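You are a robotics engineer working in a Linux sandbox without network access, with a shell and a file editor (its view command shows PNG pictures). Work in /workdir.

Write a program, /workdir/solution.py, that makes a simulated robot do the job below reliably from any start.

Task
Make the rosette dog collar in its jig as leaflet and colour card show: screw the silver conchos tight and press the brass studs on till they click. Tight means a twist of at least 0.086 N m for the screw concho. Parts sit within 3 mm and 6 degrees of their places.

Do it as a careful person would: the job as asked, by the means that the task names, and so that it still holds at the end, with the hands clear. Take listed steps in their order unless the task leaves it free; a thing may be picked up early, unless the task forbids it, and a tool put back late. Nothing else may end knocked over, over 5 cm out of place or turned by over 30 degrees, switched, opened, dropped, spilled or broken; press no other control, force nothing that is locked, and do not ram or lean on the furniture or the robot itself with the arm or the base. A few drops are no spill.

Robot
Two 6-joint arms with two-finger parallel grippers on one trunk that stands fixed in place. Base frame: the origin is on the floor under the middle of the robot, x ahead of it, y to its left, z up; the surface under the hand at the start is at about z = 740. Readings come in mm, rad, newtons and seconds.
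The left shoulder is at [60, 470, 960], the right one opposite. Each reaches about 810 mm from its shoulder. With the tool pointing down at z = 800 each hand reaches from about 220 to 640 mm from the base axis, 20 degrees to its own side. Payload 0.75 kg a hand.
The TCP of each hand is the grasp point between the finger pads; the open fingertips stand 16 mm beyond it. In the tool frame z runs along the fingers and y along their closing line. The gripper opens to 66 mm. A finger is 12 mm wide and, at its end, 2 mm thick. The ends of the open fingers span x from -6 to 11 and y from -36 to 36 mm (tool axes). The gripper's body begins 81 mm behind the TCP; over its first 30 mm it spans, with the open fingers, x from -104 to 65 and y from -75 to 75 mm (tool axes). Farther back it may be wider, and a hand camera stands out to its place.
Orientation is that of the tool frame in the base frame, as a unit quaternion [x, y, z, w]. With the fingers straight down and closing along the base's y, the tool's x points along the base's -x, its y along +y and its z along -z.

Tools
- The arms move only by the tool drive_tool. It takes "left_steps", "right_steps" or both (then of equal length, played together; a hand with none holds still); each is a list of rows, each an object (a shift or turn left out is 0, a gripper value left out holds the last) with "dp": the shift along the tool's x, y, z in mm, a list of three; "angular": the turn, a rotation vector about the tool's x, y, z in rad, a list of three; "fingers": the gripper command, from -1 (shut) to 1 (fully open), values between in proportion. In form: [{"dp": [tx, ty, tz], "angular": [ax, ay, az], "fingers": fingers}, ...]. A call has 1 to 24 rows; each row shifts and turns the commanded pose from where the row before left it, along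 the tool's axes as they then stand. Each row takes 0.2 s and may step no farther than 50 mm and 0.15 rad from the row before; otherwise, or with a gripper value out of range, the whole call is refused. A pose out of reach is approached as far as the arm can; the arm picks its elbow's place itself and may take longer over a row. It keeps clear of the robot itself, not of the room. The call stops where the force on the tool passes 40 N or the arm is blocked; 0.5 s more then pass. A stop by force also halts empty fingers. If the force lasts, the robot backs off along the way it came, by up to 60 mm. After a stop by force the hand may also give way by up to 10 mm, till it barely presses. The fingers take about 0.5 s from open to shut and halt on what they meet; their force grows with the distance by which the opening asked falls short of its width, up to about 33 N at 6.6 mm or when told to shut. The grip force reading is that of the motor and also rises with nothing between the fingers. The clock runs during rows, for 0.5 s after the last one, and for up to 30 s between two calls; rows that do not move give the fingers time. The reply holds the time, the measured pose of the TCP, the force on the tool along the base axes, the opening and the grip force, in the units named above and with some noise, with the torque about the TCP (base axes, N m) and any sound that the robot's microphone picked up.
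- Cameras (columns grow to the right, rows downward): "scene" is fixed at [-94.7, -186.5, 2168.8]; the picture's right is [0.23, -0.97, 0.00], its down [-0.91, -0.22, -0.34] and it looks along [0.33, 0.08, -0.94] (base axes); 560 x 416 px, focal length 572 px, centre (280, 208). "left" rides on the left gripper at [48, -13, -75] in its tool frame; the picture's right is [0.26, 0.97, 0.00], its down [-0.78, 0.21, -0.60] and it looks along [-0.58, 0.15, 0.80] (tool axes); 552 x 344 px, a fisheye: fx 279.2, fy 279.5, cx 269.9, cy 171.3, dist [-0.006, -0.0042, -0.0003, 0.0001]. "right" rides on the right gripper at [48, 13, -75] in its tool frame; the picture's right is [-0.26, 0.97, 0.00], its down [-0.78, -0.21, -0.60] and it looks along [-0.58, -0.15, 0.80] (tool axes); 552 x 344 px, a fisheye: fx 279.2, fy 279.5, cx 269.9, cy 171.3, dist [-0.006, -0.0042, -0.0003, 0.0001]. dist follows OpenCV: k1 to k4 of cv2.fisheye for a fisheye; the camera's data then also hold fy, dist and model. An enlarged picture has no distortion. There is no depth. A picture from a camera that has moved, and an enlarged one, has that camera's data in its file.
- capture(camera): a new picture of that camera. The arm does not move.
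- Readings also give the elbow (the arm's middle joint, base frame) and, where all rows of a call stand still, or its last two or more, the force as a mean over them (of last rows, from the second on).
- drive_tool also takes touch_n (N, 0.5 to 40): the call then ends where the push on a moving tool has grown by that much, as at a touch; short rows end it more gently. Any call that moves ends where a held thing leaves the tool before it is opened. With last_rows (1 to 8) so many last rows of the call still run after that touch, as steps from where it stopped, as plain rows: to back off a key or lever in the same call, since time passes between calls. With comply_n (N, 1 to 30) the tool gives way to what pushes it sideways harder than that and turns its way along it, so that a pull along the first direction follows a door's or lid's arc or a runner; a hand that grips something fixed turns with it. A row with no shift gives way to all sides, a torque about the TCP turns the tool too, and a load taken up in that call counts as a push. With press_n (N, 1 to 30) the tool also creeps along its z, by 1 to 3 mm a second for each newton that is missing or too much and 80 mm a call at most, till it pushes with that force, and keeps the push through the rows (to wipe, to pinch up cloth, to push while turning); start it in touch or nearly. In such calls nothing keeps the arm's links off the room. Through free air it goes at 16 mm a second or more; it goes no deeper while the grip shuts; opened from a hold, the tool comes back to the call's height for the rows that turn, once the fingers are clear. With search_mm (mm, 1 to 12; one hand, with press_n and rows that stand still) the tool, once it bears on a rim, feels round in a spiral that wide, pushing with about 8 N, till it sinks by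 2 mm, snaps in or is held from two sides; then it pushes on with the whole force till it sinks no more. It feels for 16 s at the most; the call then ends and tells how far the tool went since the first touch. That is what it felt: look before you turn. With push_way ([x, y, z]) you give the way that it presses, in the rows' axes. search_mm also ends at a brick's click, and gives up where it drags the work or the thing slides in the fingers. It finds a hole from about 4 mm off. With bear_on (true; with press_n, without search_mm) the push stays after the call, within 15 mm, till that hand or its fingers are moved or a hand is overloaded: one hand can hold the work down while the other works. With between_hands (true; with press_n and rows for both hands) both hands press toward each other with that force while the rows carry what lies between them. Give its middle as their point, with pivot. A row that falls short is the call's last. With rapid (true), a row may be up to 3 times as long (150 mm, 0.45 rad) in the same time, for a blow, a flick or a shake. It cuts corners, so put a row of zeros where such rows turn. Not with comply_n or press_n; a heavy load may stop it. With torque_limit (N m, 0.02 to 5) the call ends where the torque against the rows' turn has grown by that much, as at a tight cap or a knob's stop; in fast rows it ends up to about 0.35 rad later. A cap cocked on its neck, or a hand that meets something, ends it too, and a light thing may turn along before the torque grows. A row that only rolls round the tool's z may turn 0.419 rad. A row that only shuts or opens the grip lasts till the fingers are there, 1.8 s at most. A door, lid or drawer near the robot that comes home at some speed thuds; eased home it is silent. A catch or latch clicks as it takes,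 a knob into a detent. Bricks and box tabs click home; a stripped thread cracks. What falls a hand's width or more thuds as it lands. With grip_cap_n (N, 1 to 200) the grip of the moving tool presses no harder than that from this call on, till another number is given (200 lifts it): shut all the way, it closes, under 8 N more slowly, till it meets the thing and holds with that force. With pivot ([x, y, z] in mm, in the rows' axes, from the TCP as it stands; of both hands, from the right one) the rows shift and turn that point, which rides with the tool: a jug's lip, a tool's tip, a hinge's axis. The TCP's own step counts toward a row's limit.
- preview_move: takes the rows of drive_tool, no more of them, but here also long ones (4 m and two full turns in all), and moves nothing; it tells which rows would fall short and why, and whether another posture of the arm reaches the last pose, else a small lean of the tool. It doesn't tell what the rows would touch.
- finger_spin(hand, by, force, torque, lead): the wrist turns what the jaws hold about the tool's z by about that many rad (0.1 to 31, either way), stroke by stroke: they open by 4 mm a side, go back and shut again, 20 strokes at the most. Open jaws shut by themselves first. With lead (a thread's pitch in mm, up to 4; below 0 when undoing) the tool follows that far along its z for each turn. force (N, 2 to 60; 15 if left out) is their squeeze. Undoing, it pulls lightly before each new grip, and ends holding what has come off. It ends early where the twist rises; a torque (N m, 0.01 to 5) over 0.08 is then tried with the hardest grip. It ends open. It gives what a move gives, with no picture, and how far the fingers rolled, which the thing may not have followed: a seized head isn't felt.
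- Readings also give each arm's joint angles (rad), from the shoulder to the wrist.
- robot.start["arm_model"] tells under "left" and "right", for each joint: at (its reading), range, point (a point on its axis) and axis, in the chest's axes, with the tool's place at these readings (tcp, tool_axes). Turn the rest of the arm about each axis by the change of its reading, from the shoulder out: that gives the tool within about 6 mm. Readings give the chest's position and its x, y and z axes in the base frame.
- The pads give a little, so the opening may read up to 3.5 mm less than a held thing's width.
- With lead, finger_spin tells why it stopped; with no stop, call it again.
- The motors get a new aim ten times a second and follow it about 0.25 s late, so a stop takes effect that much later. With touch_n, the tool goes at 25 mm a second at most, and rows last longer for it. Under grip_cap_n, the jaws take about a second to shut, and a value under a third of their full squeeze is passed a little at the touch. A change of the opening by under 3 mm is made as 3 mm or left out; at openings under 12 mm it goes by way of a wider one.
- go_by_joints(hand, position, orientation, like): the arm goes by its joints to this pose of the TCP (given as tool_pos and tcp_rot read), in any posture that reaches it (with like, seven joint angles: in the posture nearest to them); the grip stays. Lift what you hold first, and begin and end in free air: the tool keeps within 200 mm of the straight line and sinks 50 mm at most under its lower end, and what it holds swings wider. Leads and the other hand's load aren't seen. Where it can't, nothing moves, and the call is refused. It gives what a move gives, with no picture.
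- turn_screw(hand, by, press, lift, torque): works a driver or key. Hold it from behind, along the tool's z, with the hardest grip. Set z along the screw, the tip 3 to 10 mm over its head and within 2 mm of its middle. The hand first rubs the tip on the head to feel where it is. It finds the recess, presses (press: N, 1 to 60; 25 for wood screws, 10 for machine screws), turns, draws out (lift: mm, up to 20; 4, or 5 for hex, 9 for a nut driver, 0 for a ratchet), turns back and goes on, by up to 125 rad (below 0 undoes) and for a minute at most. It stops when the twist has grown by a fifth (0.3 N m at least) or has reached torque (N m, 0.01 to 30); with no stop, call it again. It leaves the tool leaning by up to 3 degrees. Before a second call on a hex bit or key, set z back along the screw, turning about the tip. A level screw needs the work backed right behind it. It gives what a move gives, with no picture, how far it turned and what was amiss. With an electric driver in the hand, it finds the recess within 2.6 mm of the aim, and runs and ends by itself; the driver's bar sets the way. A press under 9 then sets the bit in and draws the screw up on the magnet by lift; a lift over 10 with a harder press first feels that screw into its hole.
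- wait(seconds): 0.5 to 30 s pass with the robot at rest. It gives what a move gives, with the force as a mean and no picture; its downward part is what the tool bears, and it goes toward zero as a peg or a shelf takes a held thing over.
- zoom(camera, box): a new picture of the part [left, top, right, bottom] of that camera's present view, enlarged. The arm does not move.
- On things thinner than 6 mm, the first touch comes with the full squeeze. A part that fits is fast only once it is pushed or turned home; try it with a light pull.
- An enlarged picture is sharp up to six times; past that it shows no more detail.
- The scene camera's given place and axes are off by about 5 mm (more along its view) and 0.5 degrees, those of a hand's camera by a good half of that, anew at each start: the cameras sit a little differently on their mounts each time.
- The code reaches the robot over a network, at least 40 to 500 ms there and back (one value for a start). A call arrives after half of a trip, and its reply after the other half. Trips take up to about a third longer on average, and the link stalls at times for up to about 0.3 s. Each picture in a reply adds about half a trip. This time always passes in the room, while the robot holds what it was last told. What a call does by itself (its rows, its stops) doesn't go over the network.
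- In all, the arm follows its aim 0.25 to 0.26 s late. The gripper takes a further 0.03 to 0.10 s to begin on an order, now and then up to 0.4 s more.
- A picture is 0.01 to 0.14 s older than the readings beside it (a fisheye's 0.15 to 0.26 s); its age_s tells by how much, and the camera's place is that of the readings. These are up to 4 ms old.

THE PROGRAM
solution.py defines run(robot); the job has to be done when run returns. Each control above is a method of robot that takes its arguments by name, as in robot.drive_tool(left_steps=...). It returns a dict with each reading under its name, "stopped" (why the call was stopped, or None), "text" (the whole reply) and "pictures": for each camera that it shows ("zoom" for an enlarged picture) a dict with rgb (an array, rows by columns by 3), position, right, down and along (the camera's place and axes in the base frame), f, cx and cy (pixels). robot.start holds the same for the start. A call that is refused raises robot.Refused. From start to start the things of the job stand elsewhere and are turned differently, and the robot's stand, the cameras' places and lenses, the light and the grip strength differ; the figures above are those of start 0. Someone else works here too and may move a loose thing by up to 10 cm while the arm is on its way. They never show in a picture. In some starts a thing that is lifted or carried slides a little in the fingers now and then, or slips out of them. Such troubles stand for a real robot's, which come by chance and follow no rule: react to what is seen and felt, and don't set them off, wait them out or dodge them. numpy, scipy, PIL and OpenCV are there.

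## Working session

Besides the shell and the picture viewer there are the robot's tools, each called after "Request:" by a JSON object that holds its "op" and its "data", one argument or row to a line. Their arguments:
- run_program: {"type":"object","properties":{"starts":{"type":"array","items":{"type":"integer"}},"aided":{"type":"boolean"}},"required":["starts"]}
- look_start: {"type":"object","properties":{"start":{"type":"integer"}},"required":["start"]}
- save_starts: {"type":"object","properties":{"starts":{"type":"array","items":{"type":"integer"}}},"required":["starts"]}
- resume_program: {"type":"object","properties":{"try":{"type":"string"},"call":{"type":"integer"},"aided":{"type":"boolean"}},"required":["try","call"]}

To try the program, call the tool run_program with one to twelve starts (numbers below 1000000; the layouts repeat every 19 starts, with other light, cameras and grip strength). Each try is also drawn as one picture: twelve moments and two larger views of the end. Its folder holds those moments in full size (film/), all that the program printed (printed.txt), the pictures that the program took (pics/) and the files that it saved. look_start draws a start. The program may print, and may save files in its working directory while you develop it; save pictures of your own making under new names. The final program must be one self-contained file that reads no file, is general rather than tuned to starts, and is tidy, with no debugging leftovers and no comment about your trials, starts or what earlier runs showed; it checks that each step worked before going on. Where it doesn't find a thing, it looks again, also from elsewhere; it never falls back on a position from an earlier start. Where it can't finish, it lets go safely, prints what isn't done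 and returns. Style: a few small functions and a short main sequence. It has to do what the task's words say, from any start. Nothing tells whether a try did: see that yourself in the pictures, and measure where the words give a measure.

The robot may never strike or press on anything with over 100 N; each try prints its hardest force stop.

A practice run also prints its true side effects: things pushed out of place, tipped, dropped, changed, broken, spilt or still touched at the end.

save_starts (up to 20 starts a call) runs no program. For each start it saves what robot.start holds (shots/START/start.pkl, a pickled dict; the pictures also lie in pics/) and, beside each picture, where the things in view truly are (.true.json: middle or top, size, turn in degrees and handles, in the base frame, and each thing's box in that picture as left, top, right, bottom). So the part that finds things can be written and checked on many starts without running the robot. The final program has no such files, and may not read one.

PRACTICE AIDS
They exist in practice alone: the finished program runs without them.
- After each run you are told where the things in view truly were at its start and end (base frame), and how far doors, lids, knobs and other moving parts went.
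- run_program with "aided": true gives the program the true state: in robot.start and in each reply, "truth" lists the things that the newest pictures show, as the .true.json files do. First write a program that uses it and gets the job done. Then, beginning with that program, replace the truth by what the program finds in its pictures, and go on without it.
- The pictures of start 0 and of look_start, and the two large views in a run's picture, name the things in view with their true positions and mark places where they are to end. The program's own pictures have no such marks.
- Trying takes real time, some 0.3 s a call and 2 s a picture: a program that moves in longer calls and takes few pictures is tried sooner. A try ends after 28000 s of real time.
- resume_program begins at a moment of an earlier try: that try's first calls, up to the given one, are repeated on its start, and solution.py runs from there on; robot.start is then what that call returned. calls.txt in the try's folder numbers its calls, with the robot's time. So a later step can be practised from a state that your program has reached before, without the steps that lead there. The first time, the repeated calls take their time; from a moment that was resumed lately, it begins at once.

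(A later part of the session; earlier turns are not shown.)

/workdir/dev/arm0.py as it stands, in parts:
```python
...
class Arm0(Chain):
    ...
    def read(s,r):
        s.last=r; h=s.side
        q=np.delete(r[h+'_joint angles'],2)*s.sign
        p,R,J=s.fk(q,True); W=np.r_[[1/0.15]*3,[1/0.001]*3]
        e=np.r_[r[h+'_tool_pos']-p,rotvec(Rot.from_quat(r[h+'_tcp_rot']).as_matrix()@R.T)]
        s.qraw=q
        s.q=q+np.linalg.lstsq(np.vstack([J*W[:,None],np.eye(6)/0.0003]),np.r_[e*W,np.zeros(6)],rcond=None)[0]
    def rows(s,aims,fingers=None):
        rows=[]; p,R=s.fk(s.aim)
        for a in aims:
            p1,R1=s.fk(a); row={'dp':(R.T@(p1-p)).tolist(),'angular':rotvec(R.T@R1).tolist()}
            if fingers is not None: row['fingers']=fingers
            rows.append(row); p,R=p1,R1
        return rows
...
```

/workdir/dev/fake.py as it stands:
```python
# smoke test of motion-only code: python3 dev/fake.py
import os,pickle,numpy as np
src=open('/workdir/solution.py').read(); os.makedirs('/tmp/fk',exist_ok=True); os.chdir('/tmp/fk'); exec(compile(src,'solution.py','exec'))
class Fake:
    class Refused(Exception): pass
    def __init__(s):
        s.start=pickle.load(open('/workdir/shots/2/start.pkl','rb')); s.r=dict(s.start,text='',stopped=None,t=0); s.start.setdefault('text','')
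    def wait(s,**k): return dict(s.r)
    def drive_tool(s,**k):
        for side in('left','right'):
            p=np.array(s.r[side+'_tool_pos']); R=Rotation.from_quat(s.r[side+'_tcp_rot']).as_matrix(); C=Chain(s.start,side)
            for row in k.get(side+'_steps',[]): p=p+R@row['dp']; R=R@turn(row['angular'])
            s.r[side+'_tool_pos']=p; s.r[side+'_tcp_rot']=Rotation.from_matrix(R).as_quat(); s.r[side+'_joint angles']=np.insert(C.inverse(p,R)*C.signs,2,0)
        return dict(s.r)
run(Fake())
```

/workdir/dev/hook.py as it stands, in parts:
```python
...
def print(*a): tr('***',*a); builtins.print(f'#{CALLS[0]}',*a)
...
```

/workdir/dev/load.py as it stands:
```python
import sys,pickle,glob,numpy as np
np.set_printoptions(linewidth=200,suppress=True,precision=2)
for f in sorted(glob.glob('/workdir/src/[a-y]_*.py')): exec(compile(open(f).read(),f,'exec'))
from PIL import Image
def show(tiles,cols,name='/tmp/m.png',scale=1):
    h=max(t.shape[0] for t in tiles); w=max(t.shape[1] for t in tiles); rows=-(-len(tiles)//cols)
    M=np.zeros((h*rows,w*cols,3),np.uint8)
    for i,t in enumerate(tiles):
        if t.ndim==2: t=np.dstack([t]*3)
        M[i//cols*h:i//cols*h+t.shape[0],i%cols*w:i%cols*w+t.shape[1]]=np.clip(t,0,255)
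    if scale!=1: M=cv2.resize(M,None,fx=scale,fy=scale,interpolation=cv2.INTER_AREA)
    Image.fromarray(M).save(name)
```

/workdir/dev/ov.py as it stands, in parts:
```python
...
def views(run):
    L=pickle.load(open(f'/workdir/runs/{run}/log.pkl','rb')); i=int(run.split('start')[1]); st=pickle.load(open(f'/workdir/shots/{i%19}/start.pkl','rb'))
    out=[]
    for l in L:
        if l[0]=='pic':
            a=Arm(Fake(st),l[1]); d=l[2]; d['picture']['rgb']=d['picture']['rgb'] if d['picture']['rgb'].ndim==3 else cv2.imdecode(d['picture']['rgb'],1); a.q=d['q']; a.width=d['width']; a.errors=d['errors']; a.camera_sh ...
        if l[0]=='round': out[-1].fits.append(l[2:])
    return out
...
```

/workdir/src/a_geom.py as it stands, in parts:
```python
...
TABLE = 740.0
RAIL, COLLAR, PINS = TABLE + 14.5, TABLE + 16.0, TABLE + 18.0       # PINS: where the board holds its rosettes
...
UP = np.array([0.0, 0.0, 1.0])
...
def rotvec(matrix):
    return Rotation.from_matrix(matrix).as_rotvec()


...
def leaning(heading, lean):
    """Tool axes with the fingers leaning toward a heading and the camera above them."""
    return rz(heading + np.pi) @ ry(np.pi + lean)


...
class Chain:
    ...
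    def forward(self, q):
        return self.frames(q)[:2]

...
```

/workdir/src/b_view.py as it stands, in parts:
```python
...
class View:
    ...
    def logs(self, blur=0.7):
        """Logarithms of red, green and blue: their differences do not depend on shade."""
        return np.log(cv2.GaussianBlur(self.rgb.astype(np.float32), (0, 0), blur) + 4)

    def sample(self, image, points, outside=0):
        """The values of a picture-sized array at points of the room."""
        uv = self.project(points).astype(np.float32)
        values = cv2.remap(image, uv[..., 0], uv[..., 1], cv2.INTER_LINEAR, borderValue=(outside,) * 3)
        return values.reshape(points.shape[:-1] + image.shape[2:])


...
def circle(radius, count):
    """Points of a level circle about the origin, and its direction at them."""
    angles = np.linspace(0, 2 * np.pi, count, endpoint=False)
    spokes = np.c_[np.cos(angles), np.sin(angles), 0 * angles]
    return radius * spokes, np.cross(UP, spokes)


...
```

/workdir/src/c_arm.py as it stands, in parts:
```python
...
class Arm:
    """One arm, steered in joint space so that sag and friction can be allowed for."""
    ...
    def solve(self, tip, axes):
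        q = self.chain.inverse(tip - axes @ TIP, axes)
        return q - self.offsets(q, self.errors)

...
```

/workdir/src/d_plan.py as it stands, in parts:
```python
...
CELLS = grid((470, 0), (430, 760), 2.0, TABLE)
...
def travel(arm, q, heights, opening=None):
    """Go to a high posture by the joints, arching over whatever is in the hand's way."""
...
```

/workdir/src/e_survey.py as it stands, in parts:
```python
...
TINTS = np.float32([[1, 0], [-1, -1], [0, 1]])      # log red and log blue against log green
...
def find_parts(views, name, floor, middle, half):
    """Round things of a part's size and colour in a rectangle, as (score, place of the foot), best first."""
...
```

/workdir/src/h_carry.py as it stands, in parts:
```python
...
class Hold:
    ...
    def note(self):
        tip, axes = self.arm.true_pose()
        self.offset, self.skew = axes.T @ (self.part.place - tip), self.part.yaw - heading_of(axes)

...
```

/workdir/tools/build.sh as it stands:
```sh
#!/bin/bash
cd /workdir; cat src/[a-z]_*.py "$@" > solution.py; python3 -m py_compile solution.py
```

Request:
{"op": "run_program", "data": {
  "starts": [21,8,11],
  "aided": true
}}

```text
start 21: the program ran to its end; ended at 324 s after 218 calls; force stops 0; side effects: none; picture: runs/040_start21/film.png
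truly, at the start (base frame, mm): face strap middle [507.0, 35.0, 756.0], turned -87.0 degrees; large leather rosette middle [489.0, 305.0, 760.0], turned -92.0 degrees; large leather rosette middle [488.0, 247.0, 760.0], turned -92.0 degrees; large leather rosette middle [491.0, 363.0, 760.0], turned -92.0 degrees; small leather rosette middle [428.0, 249.0, 760.0], turned -92.0 degrees; small leather rosette middle [431.0, 365.0, 760.0], turned -92.0 degrees; small leather rosette middle [429.0, 307.0, 760.0], turned -92.0 degrees; screw concho middle [412.0, -36.0, 745.0], turned -126.0 degrees; screw concho middle [428.0, -282.0, 745.0], turned 111.0 degrees; screw concho middle [596.0, -427.0, 745.0], turned 110.0 degrees; brass stud middle [430.0, 45.0, 746.0], turned 66.0 degrees; brass stud middle [610.0, 303.0, 746.0], turned -113.0 degrees; brass stud middle [451.0, 177.0, 746.0], turned 142.0 degrees; brass stud middle [529.0, -201.0, 746.0], turned 125.0 degrees; brass stud middle [606.0, -277.0, 746.0], turned 8.0 degrees; brass stud middle [494.0, -177.0, 746.0], turned 156.0 degrees
truly, at the end (base frame, mm): face strap middle [507.0, 35.0, 756.0], turned -87.0 degrees; large leather rosette middle [489.0, 305.0, 760.0], turned -92.0 degrees; large leather rosette middle [488.0, 247.0, 760.0], turned -92.0 degrees; large leather rosette middle [491.0, 363.0, 760.0], turned -92.0 degrees; small leather rosette middle [428.0, 249.0, 760.0], turned -92.0 degrees; small leather rosette middle [431.0, 365.0, 760.0], turned -92.0 degrees; small leather rosette middle [429.0, 307.0, 760.0], turned -92.0 degrees; screw concho middle [412.0, -36.0, 745.0], turned -126.0 degrees; screw concho middle [428.0, -282.0, 745.0], turned 111.0 degrees; brass stud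 middle [430.0, 45.0, 746.0], turned 66.0 degrees; brass stud middle [610.0, 303.0, 746.0], turned -113.0 degrees; brass stud middle [451.0, 177.0, 746.0], turned 142.0 degrees; brass stud middle [529.0, -201.0, 746.0], turned 125.0 degrees; brass stud middle [606.0, -277.0, 746.0], turned 8.0 degrees; brass stud middle [494.0, -177.0, 746.0], turned 156.0 degrees; strap rest middle [507.0, 35.0, 747.0], turned -87.0 degrees
0.3mm x1 sd [1.2 1.3 1.3 3.4 0.5 5.4] sd diff [0.7 0.4 0.6 3.6 0.6 4.4] [ 2.6  2.9  0.5  0.7  0.   0.3  0.7  1.1  0.5 -0.2 -0.2 -0.9 -1.4 -1.1 -1.9 -1.5 -1.2 -0.8 -0.   0.1]
1mm x1 sd [1.1 0.8 1.  3.8 2.4 3.7] sd diff [1.3 0.3 0.7 3.6 1.8 3.6] [-0.4 -0.2  1.9  0.4 -1.  -2.3  0.1  0.5  0.5  1.1  2.3  0.6 -0.9 -0.8  0.2  0.1  0.3 -0.7 -2.   0. ]
3mm x1 sd [1.2 0.4 2.2 3.7 3.  3.7] sd diff [1.6 0.3 2.  4.9 3.1 5.1] [-0.6 -1.8  1.  -1.5 -2.  -1.   1.1 -0.2 -0.8  2.1 -0.2  0.3  1.7  1.9  1.1 -0.1  0.2 -1.1  0.5 -0.6]
3mm x3 sd [1.3 0.6 2.1 3.8 1.9 4.2] sd diff [1.2 0.3 1.5 4.9 1.1 5.2] [ 2.2  1.3  2.7  1.4 -0.5 -1.1 -0.1 -0.9  0.2  1.4  0.   0.8 -0.1 -2.1 -0.9 -1.5 -1.3 -2.1 -0.4  1. ]
3mm x10 sd [ 4.1  1.   4.8 15.4  5.3 17.8] sd diff [1.4 0.4 2.3 5.9 3.8 7. ] [ 7.4  6.   5.5  2.5  2.8  4.2  1.8  2.6  1.9 -0.2 -0.8 -1.5 -1.8 -3.9 -1.9 -3.  -3.8 -4.4 -4.8 -8.6]
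8mm x1 sd [1.5 0.8 6.6 6.  4.1 6.1] sd diff [2.1 0.3 2.1 7.6 2.7 7.6] [-2.2 -0.5 -0.3  0.5 -3.1  0.8 -0.1  1.7  2.1  0.9  1.8 -1.5]
[-0.75  0.97  0.86  0.16  0.72  2.84] half,mid [(2.8, -18.0), (29.0, -7.0), (2.5, 38.1), (5.3, 49.1), (7.1, -28.6), (3.8, -59.8)] loads [ 0.    0.49  0.21 -0.01  0.03  0.  ]
[-0.82  0.46  1.82  0.51  0.28  2.42] half,mid [(3.0, -27.1), (19.2, 16.4), (4.6, 4.0), (-4.1, 133.3), (5.6, -6.2), (-1.3, -168.3)] loads [ 0.    0.36  0.17 -0.01  0.02  0.  ]
#218 t 324 cpu 1

start 8: the program ran to its end; ended at 294 s after 218 calls; force stops 0; side effects: none; picture: runs/040_start8/film.png
truly, at the start (base frame, mm): face strap middle [518.0, -7.0, 756.0], turned -89.0 degrees; large leather rosette middle [498.0, 324.0, 760.0], turned -86.0 degrees; large leather rosette middle [503.0, 266.0, 760.0], turned -86.0 degrees; large leather rosette middle [494.0, 382.0, 760.0], turned -86.0 degrees; small leather rosette middle [443.0, 262.0, 760.0], turned -86.0 degrees; small leather rosette middle [434.0, 377.0, 760.0], turned -86.0 degrees; small leather rosette middle [438.0, 319.0, 760.0], turned -86.0 degrees; screw concho middle [532.0, -299.0, 745.0], turned -35.0 degrees; screw concho middle [452.0, -113.0, 745.0], turned 28.0 degrees; screw concho middle [412.0, -196.0, 745.0], turned 39.0 degrees; brass stud middle [385.0, -58.0, 746.0], turned 134.0 degrees; brass stud middle [440.0, 92.0, 746.0], turned 132.0 degrees; brass stud middle [670.0, -139.0, 746.0], turned 78.0 degrees; brass stud middle [479.0, -274.0, 746.0], turned 138.0 degrees; brass stud middle [412.0, 137.0, 746.0], turned -52.0 degrees; brass stud middle [468.0, 55.0, 746.0], turned -8.0 degrees
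truly, at the end (base frame, mm): face strap middle [518.0, -7.0, 756.0], turned -89.0 degrees; large leather rosette middle [498.0, 324.0, 760.0], turned -86.0 degrees; large leather rosette middle [503.0, 266.0, 760.0], turned -86.0 degrees; large leather rosette middle [494.0, 382.0, 760.0], turned -86.0 degrees; small leather rosette middle [443.0, 262.0, 760.0], turned -86.0 degrees; small leather rosette middle [434.0, 377.0, 760.0], turned -86.0 degrees; small leather rosette middle [438.0, 319.0, 760.0], turned -86.0 degrees; screw concho middle [532.0, -299.0, 745.0], turned -35.0 degrees; screw concho middle [452.0, -113.0, 745.0], turned 28.0 degrees; screw concho middle [412.0, -196.0, 745.0], turned 39.0 degrees; brass stud middle [385.0, -58.0, 746.0], turned 134.0 degrees; brass stud middle [440.0, 92.0, 746.0], turned 132.0 degrees; brass stud middle [670.0, -139.0, 746.0], turned 78.0 degrees; brass stud middle [479.0, -274.0, 746.0], turned 138.0 degrees; brass stud middle [412.0, 137.0, 746.0], turned -52.0 degrees; brass stud middle [468.0, 55.0, 746.0], turned -8.0 degrees
0.3mm x1 sd [0.6 1.1 1.3 5.9 0.7 6.1] sd diff [0.6 0.2 0.5 3.5 0.5 4.3] [ 0.5  0.7  0.1  0.5  0.9 -0.1  0.2 -0.7 -0.4  0.  -0.3  0.1  0.5 -0.9 -0.5 -1.2 -0.7 -0.   0.4  0.9]
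1mm x1 sd [1.3 0.9 0.9 4.5 1.9 4.3] sd diff [0.8 0.4 0.3 4.3 1.3 4.4] [ 2.5  2.5  1.4 -0.2 -0.1  0.2  1.7  0.6  0.6 -0.4 -0.2  0.9 -0.3 -1.6 -1.5 -1.7 -1.3 -0.8 -1.  -1.1]
3mm x1 sd [1.1 1.2 1.  3.9 3.  3.8] sd diff [1.6 0.4 0.8 4.8 2.4 5.2] [-0.7  1.9  0.1  0.8  0.5 -0.7 -1.1  1.9  1.   0.  -1.2  0.7 -0.5  0.  -0.3 -2.6  1.2  0.2 -0.1 -1.1]
3mm x3 sd [1.4 0.7 1.  3.  3.1 2.9] sd diff [1.3 0.5 0.9 3.1 3.4 4.1] [ 1.1  2.5  2.5  1.4  0.2  0.4  1.2 -0.9  0.3  1.8 -1.3 -0.6 -0.8 -0.9 -2.8 -1.5  0.1 -0.8 -0.9 -1.1]
3mm x10 sd [ 4.3  0.8  3.9 15.3  5.5 18.2] sd diff [1.1 0.4 1.4 4.2 2.5 6. ] [ 8.1  7.4  4.4  5.2  3.1  3.9  2.8  1.3  0.7 -0.4 -0.3 -1.1 -1.2 -3.5 -3.  -4.6 -5.1 -6.2 -6.3 -5.2]
8mm x1 sd [1.5 1.5 5.1 3.9 3.  4.4] sd diff [2.3 0.3 2.7 4.9 4.4 6.1] [ 2.7 -1.   1.5 -0.1  1.7 -0.8 -1.1  0.6 -2.  -0.8  1.5 -2.2]
[-0.75  0.97  0.86  0.17  0.72  2.83] half,mid [(1.9, -16.1), (28.0, -12.2), (4.2, 22.3), (4.4, 39.4), (3.6, -19.6), (3.9, -55.5)] loads [ 0.    0.49  0.21 -0.01  0.03  0.  ]
[-0.81  0.47  1.8   0.52  0.28  2.4 ] half,mid [(2.6, -25.9), (20.9, 8.3), (6.4, 8.4), (-1.0, 122.0), (4.4, -1.4), (0.4, -161.0)] loads [ 0.    0.36  0.17 -0.01  0.02  0.  ]
#218 t 294 cpu 1

start 11: the program crashed; ended at 183 s after 121 calls; force stops 0; side effects: none; picture: runs/040_start11/film.png
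truly, at the start (base frame, mm): face strap middle [407.0, 3.0, 756.0], turned -95.0 degrees; large leather rosette middle [379.0, 335.0, 760.0], turned -96.0 degrees; large leather rosette middle [373.0, 277.0, 760.0], turned -96.0 degrees; large leather rosette middle [385.0, 392.0, 760.0], turned -96.0 degrees; small leather rosette middle [314.0, 283.0, 760.0], turned -96.0 degrees; small leather rosette middle [325.0, 398.0, 760.0], turned -96.0 degrees; small leather rosette middle [319.0, 340.0, 760.0], turned -96.0 degrees; screw concho middle [423.0, -400.0, 745.0], turned -110.0 degrees; screw concho middle [343.0, -340.0, 745.0], turned 154.0 degrees; screw concho middle [341.0, -84.0, 745.0], turned -14.0 degrees; brass stud middle [384.0, 222.0, 746.0], turned -2.0 degrees; brass stud middle [440.0, -278.0, 746.0], turned 100.0 degrees; brass stud middle [330.0, 113.0, 746.0], turned -107.0 degrees; brass stud middle [303.0, -2.0, 746.0], turned 62.0 degrees; brass stud middle [415.0, -238.0, 746.0], turned -72.0 degrees; brass stud middle [291.0, 172.0, 746.0], turned 61.0 degrees
truly, at the end (base frame, mm): face strap middle [407.0, 3.0, 756.0], turned -95.0 degrees; large leather rosette middle [379.0, 335.0, 760.0], turned -96.0 degrees; large leather rosette middle [373.0, 277.0, 760.0], turned -96.0 degrees; large leather rosette middle [385.0, 392.0, 760.0], turned -96.0 degrees; small leather rosette middle [314.0, 283.0, 760.0], turned -96.0 degrees; small leather rosette middle [325.0, 398.0, 760.0], turned -96.0 degrees; small leather rosette middle [319.0, 340.0, 760.0], turned -96.0 degrees; screw concho middle [423.0, -400.0, 745.0], turned -110.0 degrees; screw concho middle [343.0, -340.0, 745.0], turned 154.0 degrees; screw concho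 middle [341.0, -84.0, 745.0], turned -14.0 degrees; brass stud middle [384.0, 222.0, 746.0], turned -2.0 degrees; brass stud middle [440.0, -278.0, 746.0], turned 100.0 degrees; brass stud middle [330.0, 113.0, 746.0], turned -107.0 degrees; brass stud middle [303.0, -2.0, 746.0], turned 62.0 degrees; brass stud middle [415.0, -238.0, 746.0], turned -72.0 degrees; brass stud middle [291.0, 172.0, 746.0], turned 61.0 degrees
0.3mm x1 sd [0.6 1.3 0.5 2.6 1.9 4.5] sd diff [0.4 0.3 0.4 2.1 1.1 3.9] [ 0.3  0.  -0.2 -1.2 -0.9 -1.1 -0.9 -0.5 -0.2  0.2  0.6  0.7  0.7  0.1  0.4  0.1 -0.1  0.2  0.6  0.9]
1mm x1 sd [1.2 1.  2.8 2.1 2.1 4. ] sd diff [0.8 0.2 0.8 1.4 1.4 3.5] [ 2.1  2.4  1.2  0.4  0.1  0.8  1.5  0.1 -0.5 -0.8 -0.2  0.9 -0.3 -1.8 -2.3 -1.4 -0.7  0.  -1.  -0.4]
3mm x1 sd [1.2 0.6 1.5 4.7 1.5 4.2] sd diff [1.8 0.4 1.  4.8 1.4 4.4] [-0.6  2.7  0.5  2.  -0.4 -0.7  0.2 -0.7 -1.2 -1.6 -0.4 -0.3 -0.4 -1.1  2.7  0.5 -0.9  0.2 -1.3  1.1]
3mm x3 sd [1.8 0.8 1.  2.9 3.1 3.1] sd diff [1.8 0.3 0.6 3.3 2.7 3.4] [ 1.9  1.2  0.6  3.5  0.8  1.5  2.2 -0.3  2.7 -1.4  0.3 -2.2  0.1 -0.1 -0.5 -1.4 -2.2 -2.1 -2.6 -2.2]
3mm x10 sd [ 4.2  1.2  2.9 14.   3.6 16.8] sd diff [1.4 0.4 1.  5.  3.4 6.5] [ 7.2  6.1  4.9  3.4  4.   3.2  0.5  2.5  1.7  0.1  1.4 -0.9 -1.6 -0.4 -2.9 -5.3 -6.7 -5.  -6.1 -6. ]
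#121 t 183 cpu 1
Traceback (most recent call last):
  File "solution.py", line 1494, in run
    try: globals().get('main',_run)(robot)
         ~~~~~~~~~~~~~~~~~~~~~~~~~~^^^^^^^
  File "solution.py", line 1505, in main
    rec('0.3mm x1',0.0005,1); rec('1mm x1',-0.0015,1); rec('3mm x1',0.0045,1); rec('3mm x3',-0.0045,3); rec('3mm x10',0.0045,10); rec('8mm x1',-0.012,1,12)
                                                                                                                                  ~~~^^^^^^^^^^^^^^^^^^^^^^
  File "solution.py", line 1503, in rec
    for k in range(n): a.play([a.aim+step*np.array([1,0,0,0,0,0])*(i+1)/rows for i in range(rows)]); R.append((a.aim-a.q)*1000)
                       ~~~~~~^^^^^^^^^^^^^^^^^^^^^^^^^^^^^^^^^^^^^^^^^^^^^^^^^^^^^^^^^^^^^^^^^^^^^^
  File "solution.py", line 1408, in _pl
    try: _play(s,aims,*a,**k)
         ~~~~~^^^^^^^^^^^^^^^
  File "solution.py", line 477, in play
    raise Stop(self.reply['stopped'] or 'a pose was out of reach')
<run_path>.Stop: a pose was out of reach
```

```bash
cd /workdir; cat > dev/e24.py <<'E'
def main(robot):
    a=Arm(robot,'left'); H=np.full(CELLS.shape[:2],TABLE)
    tip=np.array([480,60,870.]); ax=leaning(np.radians(-30),np.radians(20)); travel(a,a.solve(tip,ax),H)
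    def go(dp=(0,0,0),an=(0,0,0),n=1):
        a.note(robot.drive_tool(left_steps=[{'dp':list(map(float,dp)),'angular':list(map(float,an))}]*n)); return a.chain.forward(a.q)
    out=[]
    p0,R0=go(an=(0,0,0.03))
    for s,calls in ((0.0004,4),(0.0007,3),(0.0014,3),(0.0016,3),(0.0044,1)):
        for k in range(calls): p,R=go(an=(0,0,s),n=24)
        out.append((s,round(float(rotvec(R0.T@R)[2]/(24*calls*s)),2))); R0=R
    builtins.print('rot',out); out=[]
    for sign,s,calls in ((1,0.004,8),(1,0.04,12),(-1,0.07,8),(1,0.14,6),(-1,0.26,3),(1,0.6,1)):
        p0,R0=go(dp=(0,sign*6,0)); Q=[]
        for k in range(calls): p,R=go(dp=(0,sign*s,0),n=24); Q.append(np.r_[(p-p0)@R0,rotvec(R0.T@R)*1000])
        builtins.print(s,'ratio %.2f'%(sign*Q[-1][1]/(24*calls*s)),'diff sd',np.diff(Q,axis=0).std(0) if calls>1 else '')
E
tools/build.sh dev/hook.py dev/e24.py; python3 dev/fake.py 2>&1 | tail -3 | cut -c1-150
```

```text
0.26 ratio 1.00 diff sd [0. 0. 0. 0. 0. 0.]
0.6 ratio 1.00 diff sd 
#61 t 0 cpu 1
```

Request:
{"op": "run_program", "data": {
  "starts": [21],
  "aided": true
}}

```text
start 21: the program ran to its end; ended at 297 s after 61 calls; force stops 0; side effects: none; picture: runs/041_start21/film.png
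truly, at the start (base frame, mm): face strap middle [507.0, 35.0, 756.0], turned -87.0 degrees; large leather rosette middle [489.0, 305.0, 760.0], turned -92.0 degrees; large leather rosette middle [488.0, 247.0, 760.0], turned -92.0 degrees; large leather rosette middle [491.0, 363.0, 760.0], turned -92.0 degrees; small leather rosette middle [428.0, 249.0, 760.0], turned -92.0 degrees; small leather rosette middle [431.0, 365.0, 760.0], turned -92.0 degrees; small leather rosette middle [429.0, 307.0, 760.0], turned -92.0 degrees; screw concho middle [412.0, -36.0, 745.0], turned -126.0 degrees; screw concho middle [428.0, -282.0, 745.0], turned 111.0 degrees; screw concho middle [596.0, -427.0, 745.0], turned 110.0 degrees; brass stud middle [430.0, 45.0, 746.0], turned 66.0 degrees; brass stud middle [610.0, 303.0, 746.0], turned -113.0 degrees; brass stud middle [451.0, 177.0, 746.0], turned 142.0 degrees; brass stud middle [529.0, -201.0, 746.0], turned 125.0 degrees; brass stud middle [606.0, -277.0, 746.0], turned 8.0 degrees; brass stud middle [494.0, -177.0, 746.0], turned 156.0 degrees
truly, at the end (base frame, mm): face strap middle [507.0, 35.0, 756.0], turned -87.0 degrees; large leather rosette middle [489.0, 305.0, 760.0], turned -92.0 degrees; large leather rosette middle [488.0, 247.0, 760.0], turned -92.0 degrees; large leather rosette middle [491.0, 363.0, 760.0], turned -92.0 degrees; small leather rosette middle [428.0, 249.0, 760.0], turned -92.0 degrees; small leather rosette middle [431.0, 365.0, 760.0], turned -92.0 degrees; small leather rosette middle [429.0, 307.0, 760.0], turned -92.0 degrees; screw concho middle [412.0, -36.0, 745.0], turned -126.0 degrees; screw concho middle [428.0, -282.0, 745.0], turned 111.0 degrees; screw concho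 middle [596.0, -427.0, 745.0], turned 110.0 degrees; brass stud middle [430.0, 45.0, 746.0], turned 66.0 degrees; brass stud middle [610.0, 303.0, 746.0], turned -113.0 degrees; brass stud middle [451.0, 177.0, 746.0], turned 142.0 degrees; brass stud middle [529.0, -201.0, 746.0], turned 125.0 degrees; brass stud middle [606.0, -277.0, 746.0], turned 8.0 degrees; brass stud middle [494.0, -177.0, 746.0], turned 156.0 degrees
rot [(0.0004, 0.9), (0.0007, 0.98), (0.0014, 1.0), (0.0016, 0.72), (0.0044, 0.6)]
0.004 ratio 1.78 diff sd [0.18 0.13 0.2  0.3  0.45 0.65]
0.04 ratio 0.10 diff sd [0.05 0.07 0.08 0.27 0.31 0.19]
0.07 ratio 1.14 diff sd [0.32 0.97 0.18 2.9  0.9  2.3 ]
0.14 ratio 0.72 diff sd [0.16 0.99 0.23 0.61 0.61 2.34]
0.26 ratio 0.77 diff sd [0.1  2.05 0.16 0.58 1.21 4.88]
0.6 ratio 0.89 diff sd 
#61 t 297 cpu 0
```

```bash
cd /workdir; cat > dev/e24.py <<'E'
def main(robot):
    a=Arm(robot,'left'); H=np.full(CELLS.shape[:2],TABLE)
    tip=np.array([440,250,900.]); ax=leaning(np.radians(60),np.radians(0)); travel(a,a.solve(tip,ax),H); builtins.print(a.q)
    def go(dp=(0,0,0),an=(0,0,0),n=1):
        a.note(robot.drive_tool(left_steps=[{'dp':list(map(float,dp)),'angular':list(map(float,an))}]*n)); return a.chain.forward(a.q)
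    for k,s in enumerate((0.03,0.045,0.055,0.07,0.12,0.14,0.16,0.24,0.26,0.34,0.45)):
        sign=(-1)**k; p0,R0=go(dp=(sign*5,0,0),n=3); calls=int(np.ceil(0.9/s)) if s>0.06 else 8; Q=[np.zeros(6)]
        for k in range(min(calls,8)): p,R=go(dp=(sign*s,0,0),n=24); Q.append(np.r_[(p-p0)@R0,rotvec(R0.T@R)*1000])
        builtins.print(s,'per row %.3f'%(sign*Q[-1][0]/(24*(len(Q)-1))),sign*np.diff(Q,axis=0)[:,0],'diff sd',np.diff(Q,axis=0).std(0).round(1))
E
tools/build.sh dev/hook.py dev/e24.py; python3 dev/fake.py 2>&1 | tail -3 | cut -c1-150
```

```text
0.34 per row 0.340 [8.16 8.16 8.16] diff sd [0. 0. 0. 0. 0. 0.]
0.45 per row 0.450 [10.8 10.8] diff sd [0. 0. 0. 0. 0. 0.]
#79 t 0 cpu 1
```

Request:
{"op": "run_program", "data": {
  "starts": [21],
  "aided": true
}}

```text
start 21: the program ran to its end; ended at 384 s after 79 calls; force stops 0; side effects: none; picture: runs/042_start21/film.png
truly, at the start (base frame, mm): face strap middle [507.0, 35.0, 756.0], turned -87.0 degrees; large leather rosette middle [489.0, 305.0, 760.0], turned -92.0 degrees; large leather rosette middle [488.0, 247.0, 760.0], turned -92.0 degrees; large leather rosette middle [491.0, 363.0, 760.0], turned -92.0 degrees; small leather rosette middle [428.0, 249.0, 760.0], turned -92.0 degrees; small leather rosette middle [431.0, 365.0, 760.0], turned -92.0 degrees; small leather rosette middle [429.0, 307.0, 760.0], turned -92.0 degrees; screw concho middle [412.0, -36.0, 745.0], turned -126.0 degrees; screw concho middle [428.0, -282.0, 745.0], turned 111.0 degrees; screw concho middle [596.0, -427.0, 745.0], turned 110.0 degrees; brass stud middle [430.0, 45.0, 746.0], turned 66.0 degrees; brass stud middle [610.0, 303.0, 746.0], turned -113.0 degrees; brass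 stud middle [451.0, 177.0, 746.0], turned 142.0 degrees; brass stud middle [529.0, -201.0, 746.0], turned 125.0 degrees; brass stud middle [606.0, -277.0, 746.0], turned 8.0 degrees; brass stud middle [494.0, -177.0, 746.0], turned 156.0 degrees
truly, at the end (base frame, mm): face strap middle [507.0, 35.0, 756.0], turned -87.0 degrees; large leather rosette middle [489.0, 305.0, 760.0], turned -92.0 degrees; large leather rosette middle [488.0, 247.0, 760.0], turned -92.0 degrees; large leather rosette middle [491.0, 363.0, 760.0], turned -92.0 degrees; small leather rosette middle [428.0, 249.0, 760.0], turned -92.0 degrees; small leather rosette middle [431.0, 365.0, 760.0], turned -92.0 degrees; small leather rosette middle [429.0, 307.0, 760.0], turned -92.0 degrees; screw concho middle [412.0, -36.0, 745.0], turned -126.0 degrees; screw concho middle [428.0, -282.0, 745.0], turned 111.0 degrees; screw concho middle [596.0, -427.0, 745.0], turned 110.0 degrees; brass stud middle [430.0, 45.0, 746.0], turned 66.0 degrees; brass stud middle [610.0, 303.0, 746.0], turned -113.0 degrees; brass stud middle [451.0, 177.0, 746.0], turned 142.0 degrees; brass stud middle [529.0, -201.0, 746.0], turned 125.0 degrees; brass stud middle [606.0, -277.0, 746.0], turned 8.0 degrees; brass stud middle [494.0, -177.0, 746.0], turned 156.0 degrees
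[-0.52  0.35  1.58 -0.    1.21  1.57]
0.03 per row 0.006 [ 0.53  0.18  0.42  0.02  0.16  0.   -0.16  0.  ] diff sd [0.2 0.1 0.3 0.6 0.4 0.5]
0.045 per row 0.008 [0.53 0.38 0.22 0.21 0.04 0.07 0.04 0.07] diff sd [0.2 0.1 0.1 0.3 0.2 0.2]
0.055 per row 0.102 [2.93 1.85 3.23 1.01 3.23 2.45 2.93 2.05] diff sd [0.7 0.3 0.4 0.8 0.3 0.6]
0.07 per row 0.097 [1.85 2.29 2.14 3.42 2.26 2.07 2.85 1.7 ] diff sd [0.5 0.4 0.4 1.5 0.3 0.8]
0.12 per row 0.100 [2.15 2.09 3.23 2.17 2.27 3.37 1.89 2.01] diff sd [0.5 0.2 0.2 0.9 0.3 0.9]
0.14 per row 0.101 [3.43 2.03 1.77 3.61 2.06 1.93 2.15] diff sd [0.7 0.2 0.3 0.9 0.5 0.7]
0.16 per row 0.194 [5.17 3.87 5.65 3.46 6.9  2.86] diff sd [1.4 0.1 0.3 0.5 0.3 1.2]
0.24 per row 0.211 [5.93 4.24 4.81 5.28] diff sd [0.6 0.2 0.5 0.7 0.2 0.7]
0.26 per row 0.291 [9.1  5.64 6.34 6.83] diff sd [1.3 0.4 0.3 1.1 0.4 0.9]
0.34 per row 0.291 [7.62 6.16 7.16] diff sd [0.6 0.4 0.8 2.  0.1 1.8]
0.45 per row 0.500 [12.33 11.68] diff sd [0.3 0.8 0.7 1.4 0.5 0.4]
#79 t 384 cpu 0
```

```bash
cd /workdir
cat > /tmp/a.py <<'E'
__name__='x'; exec(open('/workdir/dev/ov.py').read())
V=views('037_start11'); T=[]
for v in V:
    if 146<=v.call<=172 and v.fisheye:
        p=np.array([387,392,758.]); r=find_parts([v],'purple',PINS,p[:2],(60,60))[:1]
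        ring=p+4*UP+circle(11,24)[0]; t=(v.sample(v.logs(),ring[None])@TINTS)[0].mean(0)-v.arm.table_tint
        print(v.call,v.arm.side,v.tip,[(round(float(s),2),q) for s,q in r],t,v.sample(v.rgb,ring[None])[0].mean(0)); T.append(v.rgb)
show(T[:3],3)
E
python3 /tmp/a.py; grep -h -E "level|sight (teal|red|purple|yellow|white|orange) zoom \[[45]8" runs/037_start8/trace.txt runs/037_start11/trace.txt | cut -c1-110 | awk '!s[$1]++' | head -50
```

```text
149 left [385.07 391.48 804.  ] [] [0.78 0.52] [46.83 23.83 47.12]
152 left [320.52 390.17 860.58] [(0.67, array([388.25, 390.75, 758.  ]))] [0.76 0.54] [52.5  27.38 55.12]
155 left [387.14 390.57 805.33] [] [0.77 0.52] [46.71 24.04 47.12]
157 left [321.4  390.28 859.06] [(0.66, array([388.25, 390.75, 758.  ]))] [0.76 0.54] [53.54 28.17 56.12]
160 left [386.3  389.3  805.23] [] [0.78 0.52] [54.29 27.88 54.5 ]
163 left [319.58 389.57 859.51] [(0.67, array([388.25, 390.75, 758.  ]))] [0.76 0.54] [55.   28.83 57.54]
166 left [385.68 389.35 805.26] [] [0.78 0.53] [51.04 26.08 51.54]
169 left [319.53 389.83 860.07] [(0.67, array([388.25, 390.75, 758.  ]))] [0.77 0.55] [53.12 27.71 55.5 ]
172 left [387.41 390.5  806.72] [(0.64, array([389.5, 389.5, 758. ]))] [0.76 0.51] [52.12 27.17 52.5 ]
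#91 level 2 left h -6 l 35 [ 0.45 -0.   -1.43]
#105 sight teal zoom [589.4  101.77 781.22] d [-0.85 -0.25  0.75] yaw -60.7 c 0.82
#113 sight teal zoom [589.94 102.11 758.53] d [ 0.13  0.19 -0.05] yaw 0.0 c 0.74
#121 level 4 left h -60 l 42 [-0.49 -0.   -0.59]
#134 sight red zoom [589.19  17.   780.93] d [-0.41 -0.27  0.59] yaw 28.9 c 0.86
#142 sight red zoom [589.11  16.85 758.97] d [-0.15 -0.38 -0.44] yaw 0.0 c 0.91
#170 level 6 right h 60 l 35 [ 1.98 -0.04 -2.47]
#202 level 2 left h -3 l 35 [-0.06  0.   -1.08]
#226 sight yellow zoom [589.72 102.41 763.65] d [-0.17  0.98  0.73] yaw 0.0 c 0.86
#233 level 4 left h -21 l 42 [-0.    0.   -0.29]
#255 sight white zoom [589.87  17.06 765.59] d [0.12 0.33 1.88] yaw 0.0 c 0.88
#281 level 6 right h 60 l 35 [ 2.07 -0.03 -1.45]
#329 level 2 left h -54 l 35 [ 0.14 -0.01 -0.91]
#344 level 2 left h -54 l 35 [-0.26 -0.   -0.32]
#369 level 2 left h -75 l 35 [ 0.24 -0.01 -1.03]
#607 level 4 left h -54 l 42 [-1.9  -0.   -0.43]
#633 level 4 left h -75 l 42 [-1.3   0.   -0.38]
#662 level 4 left h -54 l 42 [-1.29 -0.01 -1.05]
#671 level 4 left h -54 l 42 [-1.28 -0.   -0.02]
#679 level 4 left h -54 l 42 [-1.33 -0.   -0.29]
#684 level 4 left h -54 l 42 [-1.08  0.    0.15]
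#689 level 4 left h -54 l 42 [-1.16 -0.   -0.2 ]
#90 level 2 left h 21 l 35 [-1.1  -0.    0.22]
#103 sight teal zoom [489.07 103.06 782.89] d [ 0.22 -0.28  0.09] yaw -29.4 c 0.83
#111 sight teal zoom [489.68 101.88 759.83] d [ 0.8  -1.2  -0.39] yaw 0.0 c 0.86
#119 level 4 left h -84 l 35 [-0.56 -0.    0.05]
#145 sight red zoom [488.94  20.51 759.89] d [-0.69  0.94 -0.16] yaw 0.0 c 0.90
#176 level 6 left h -36 l 35 [-1.95  0.    0.77]
#204 sight purple zoom [488.81 -65.76 760.54] d [ 0.57 -0.13 -0.23] yaw 5.0 c 0.94
#212 level 2 left h -105 l 35 [-0.42  0.01 -1.79]
#225 sight yellow zoom [489.16 105.09 779.01] d [-0.2  -0.26  0.1 ] yaw 58.8 c 0.79
#241 level 4 left h -6 l 35 [-1.47 -0.    0.03]
#257 sight white zoom [489.23  18.   783.16] d [-0.09 -0.06 -0.02] yaw -59.3 c 0.75
#267 sight white zoom [489.89  18.5  765.34] d [ 1.37 -0.38  1.31] yaw 0.0 c 0.84
#274 level 6 left h -36 l 35 [-1.04 -0.    1.02]
#292 sight orange zoom [489.57 -66.19 782.7 ] d [ 0.03 -0.03  0.16] yaw -121.3 c 0.72
#299 sight orange zoom [489.39 -65.55 765.29] d [0.35 0.27 0.27] yaw 0.0 c 0.89
#305 level 2 left h 39 l 35 [ 0.25 -0.02  1.24]
#332 level 2 left h -27 l 35 [ 0.44  0.   -0.21]
#438 level 4 right h 30 l 35 [ 1.   -0.05  5.12]
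#467 level 4 left h -108 l 35 [ 1.96 -0.    0.25]
#486 level 4 right h 30 l 35 [-0.23 -0.04  3.08]
#493 level 4 right h 30 l 35 [-2.05 -0.06  3.49]
#503 level 4 right h 30 l 35 [-1.87 -0.05  3.63]
#510 level 4 right h 30 l 35 [-0.99 -0.1   6.13]
#520 level 4 right h 30 l 35 [ 2.85 -0.07  4.89]
```

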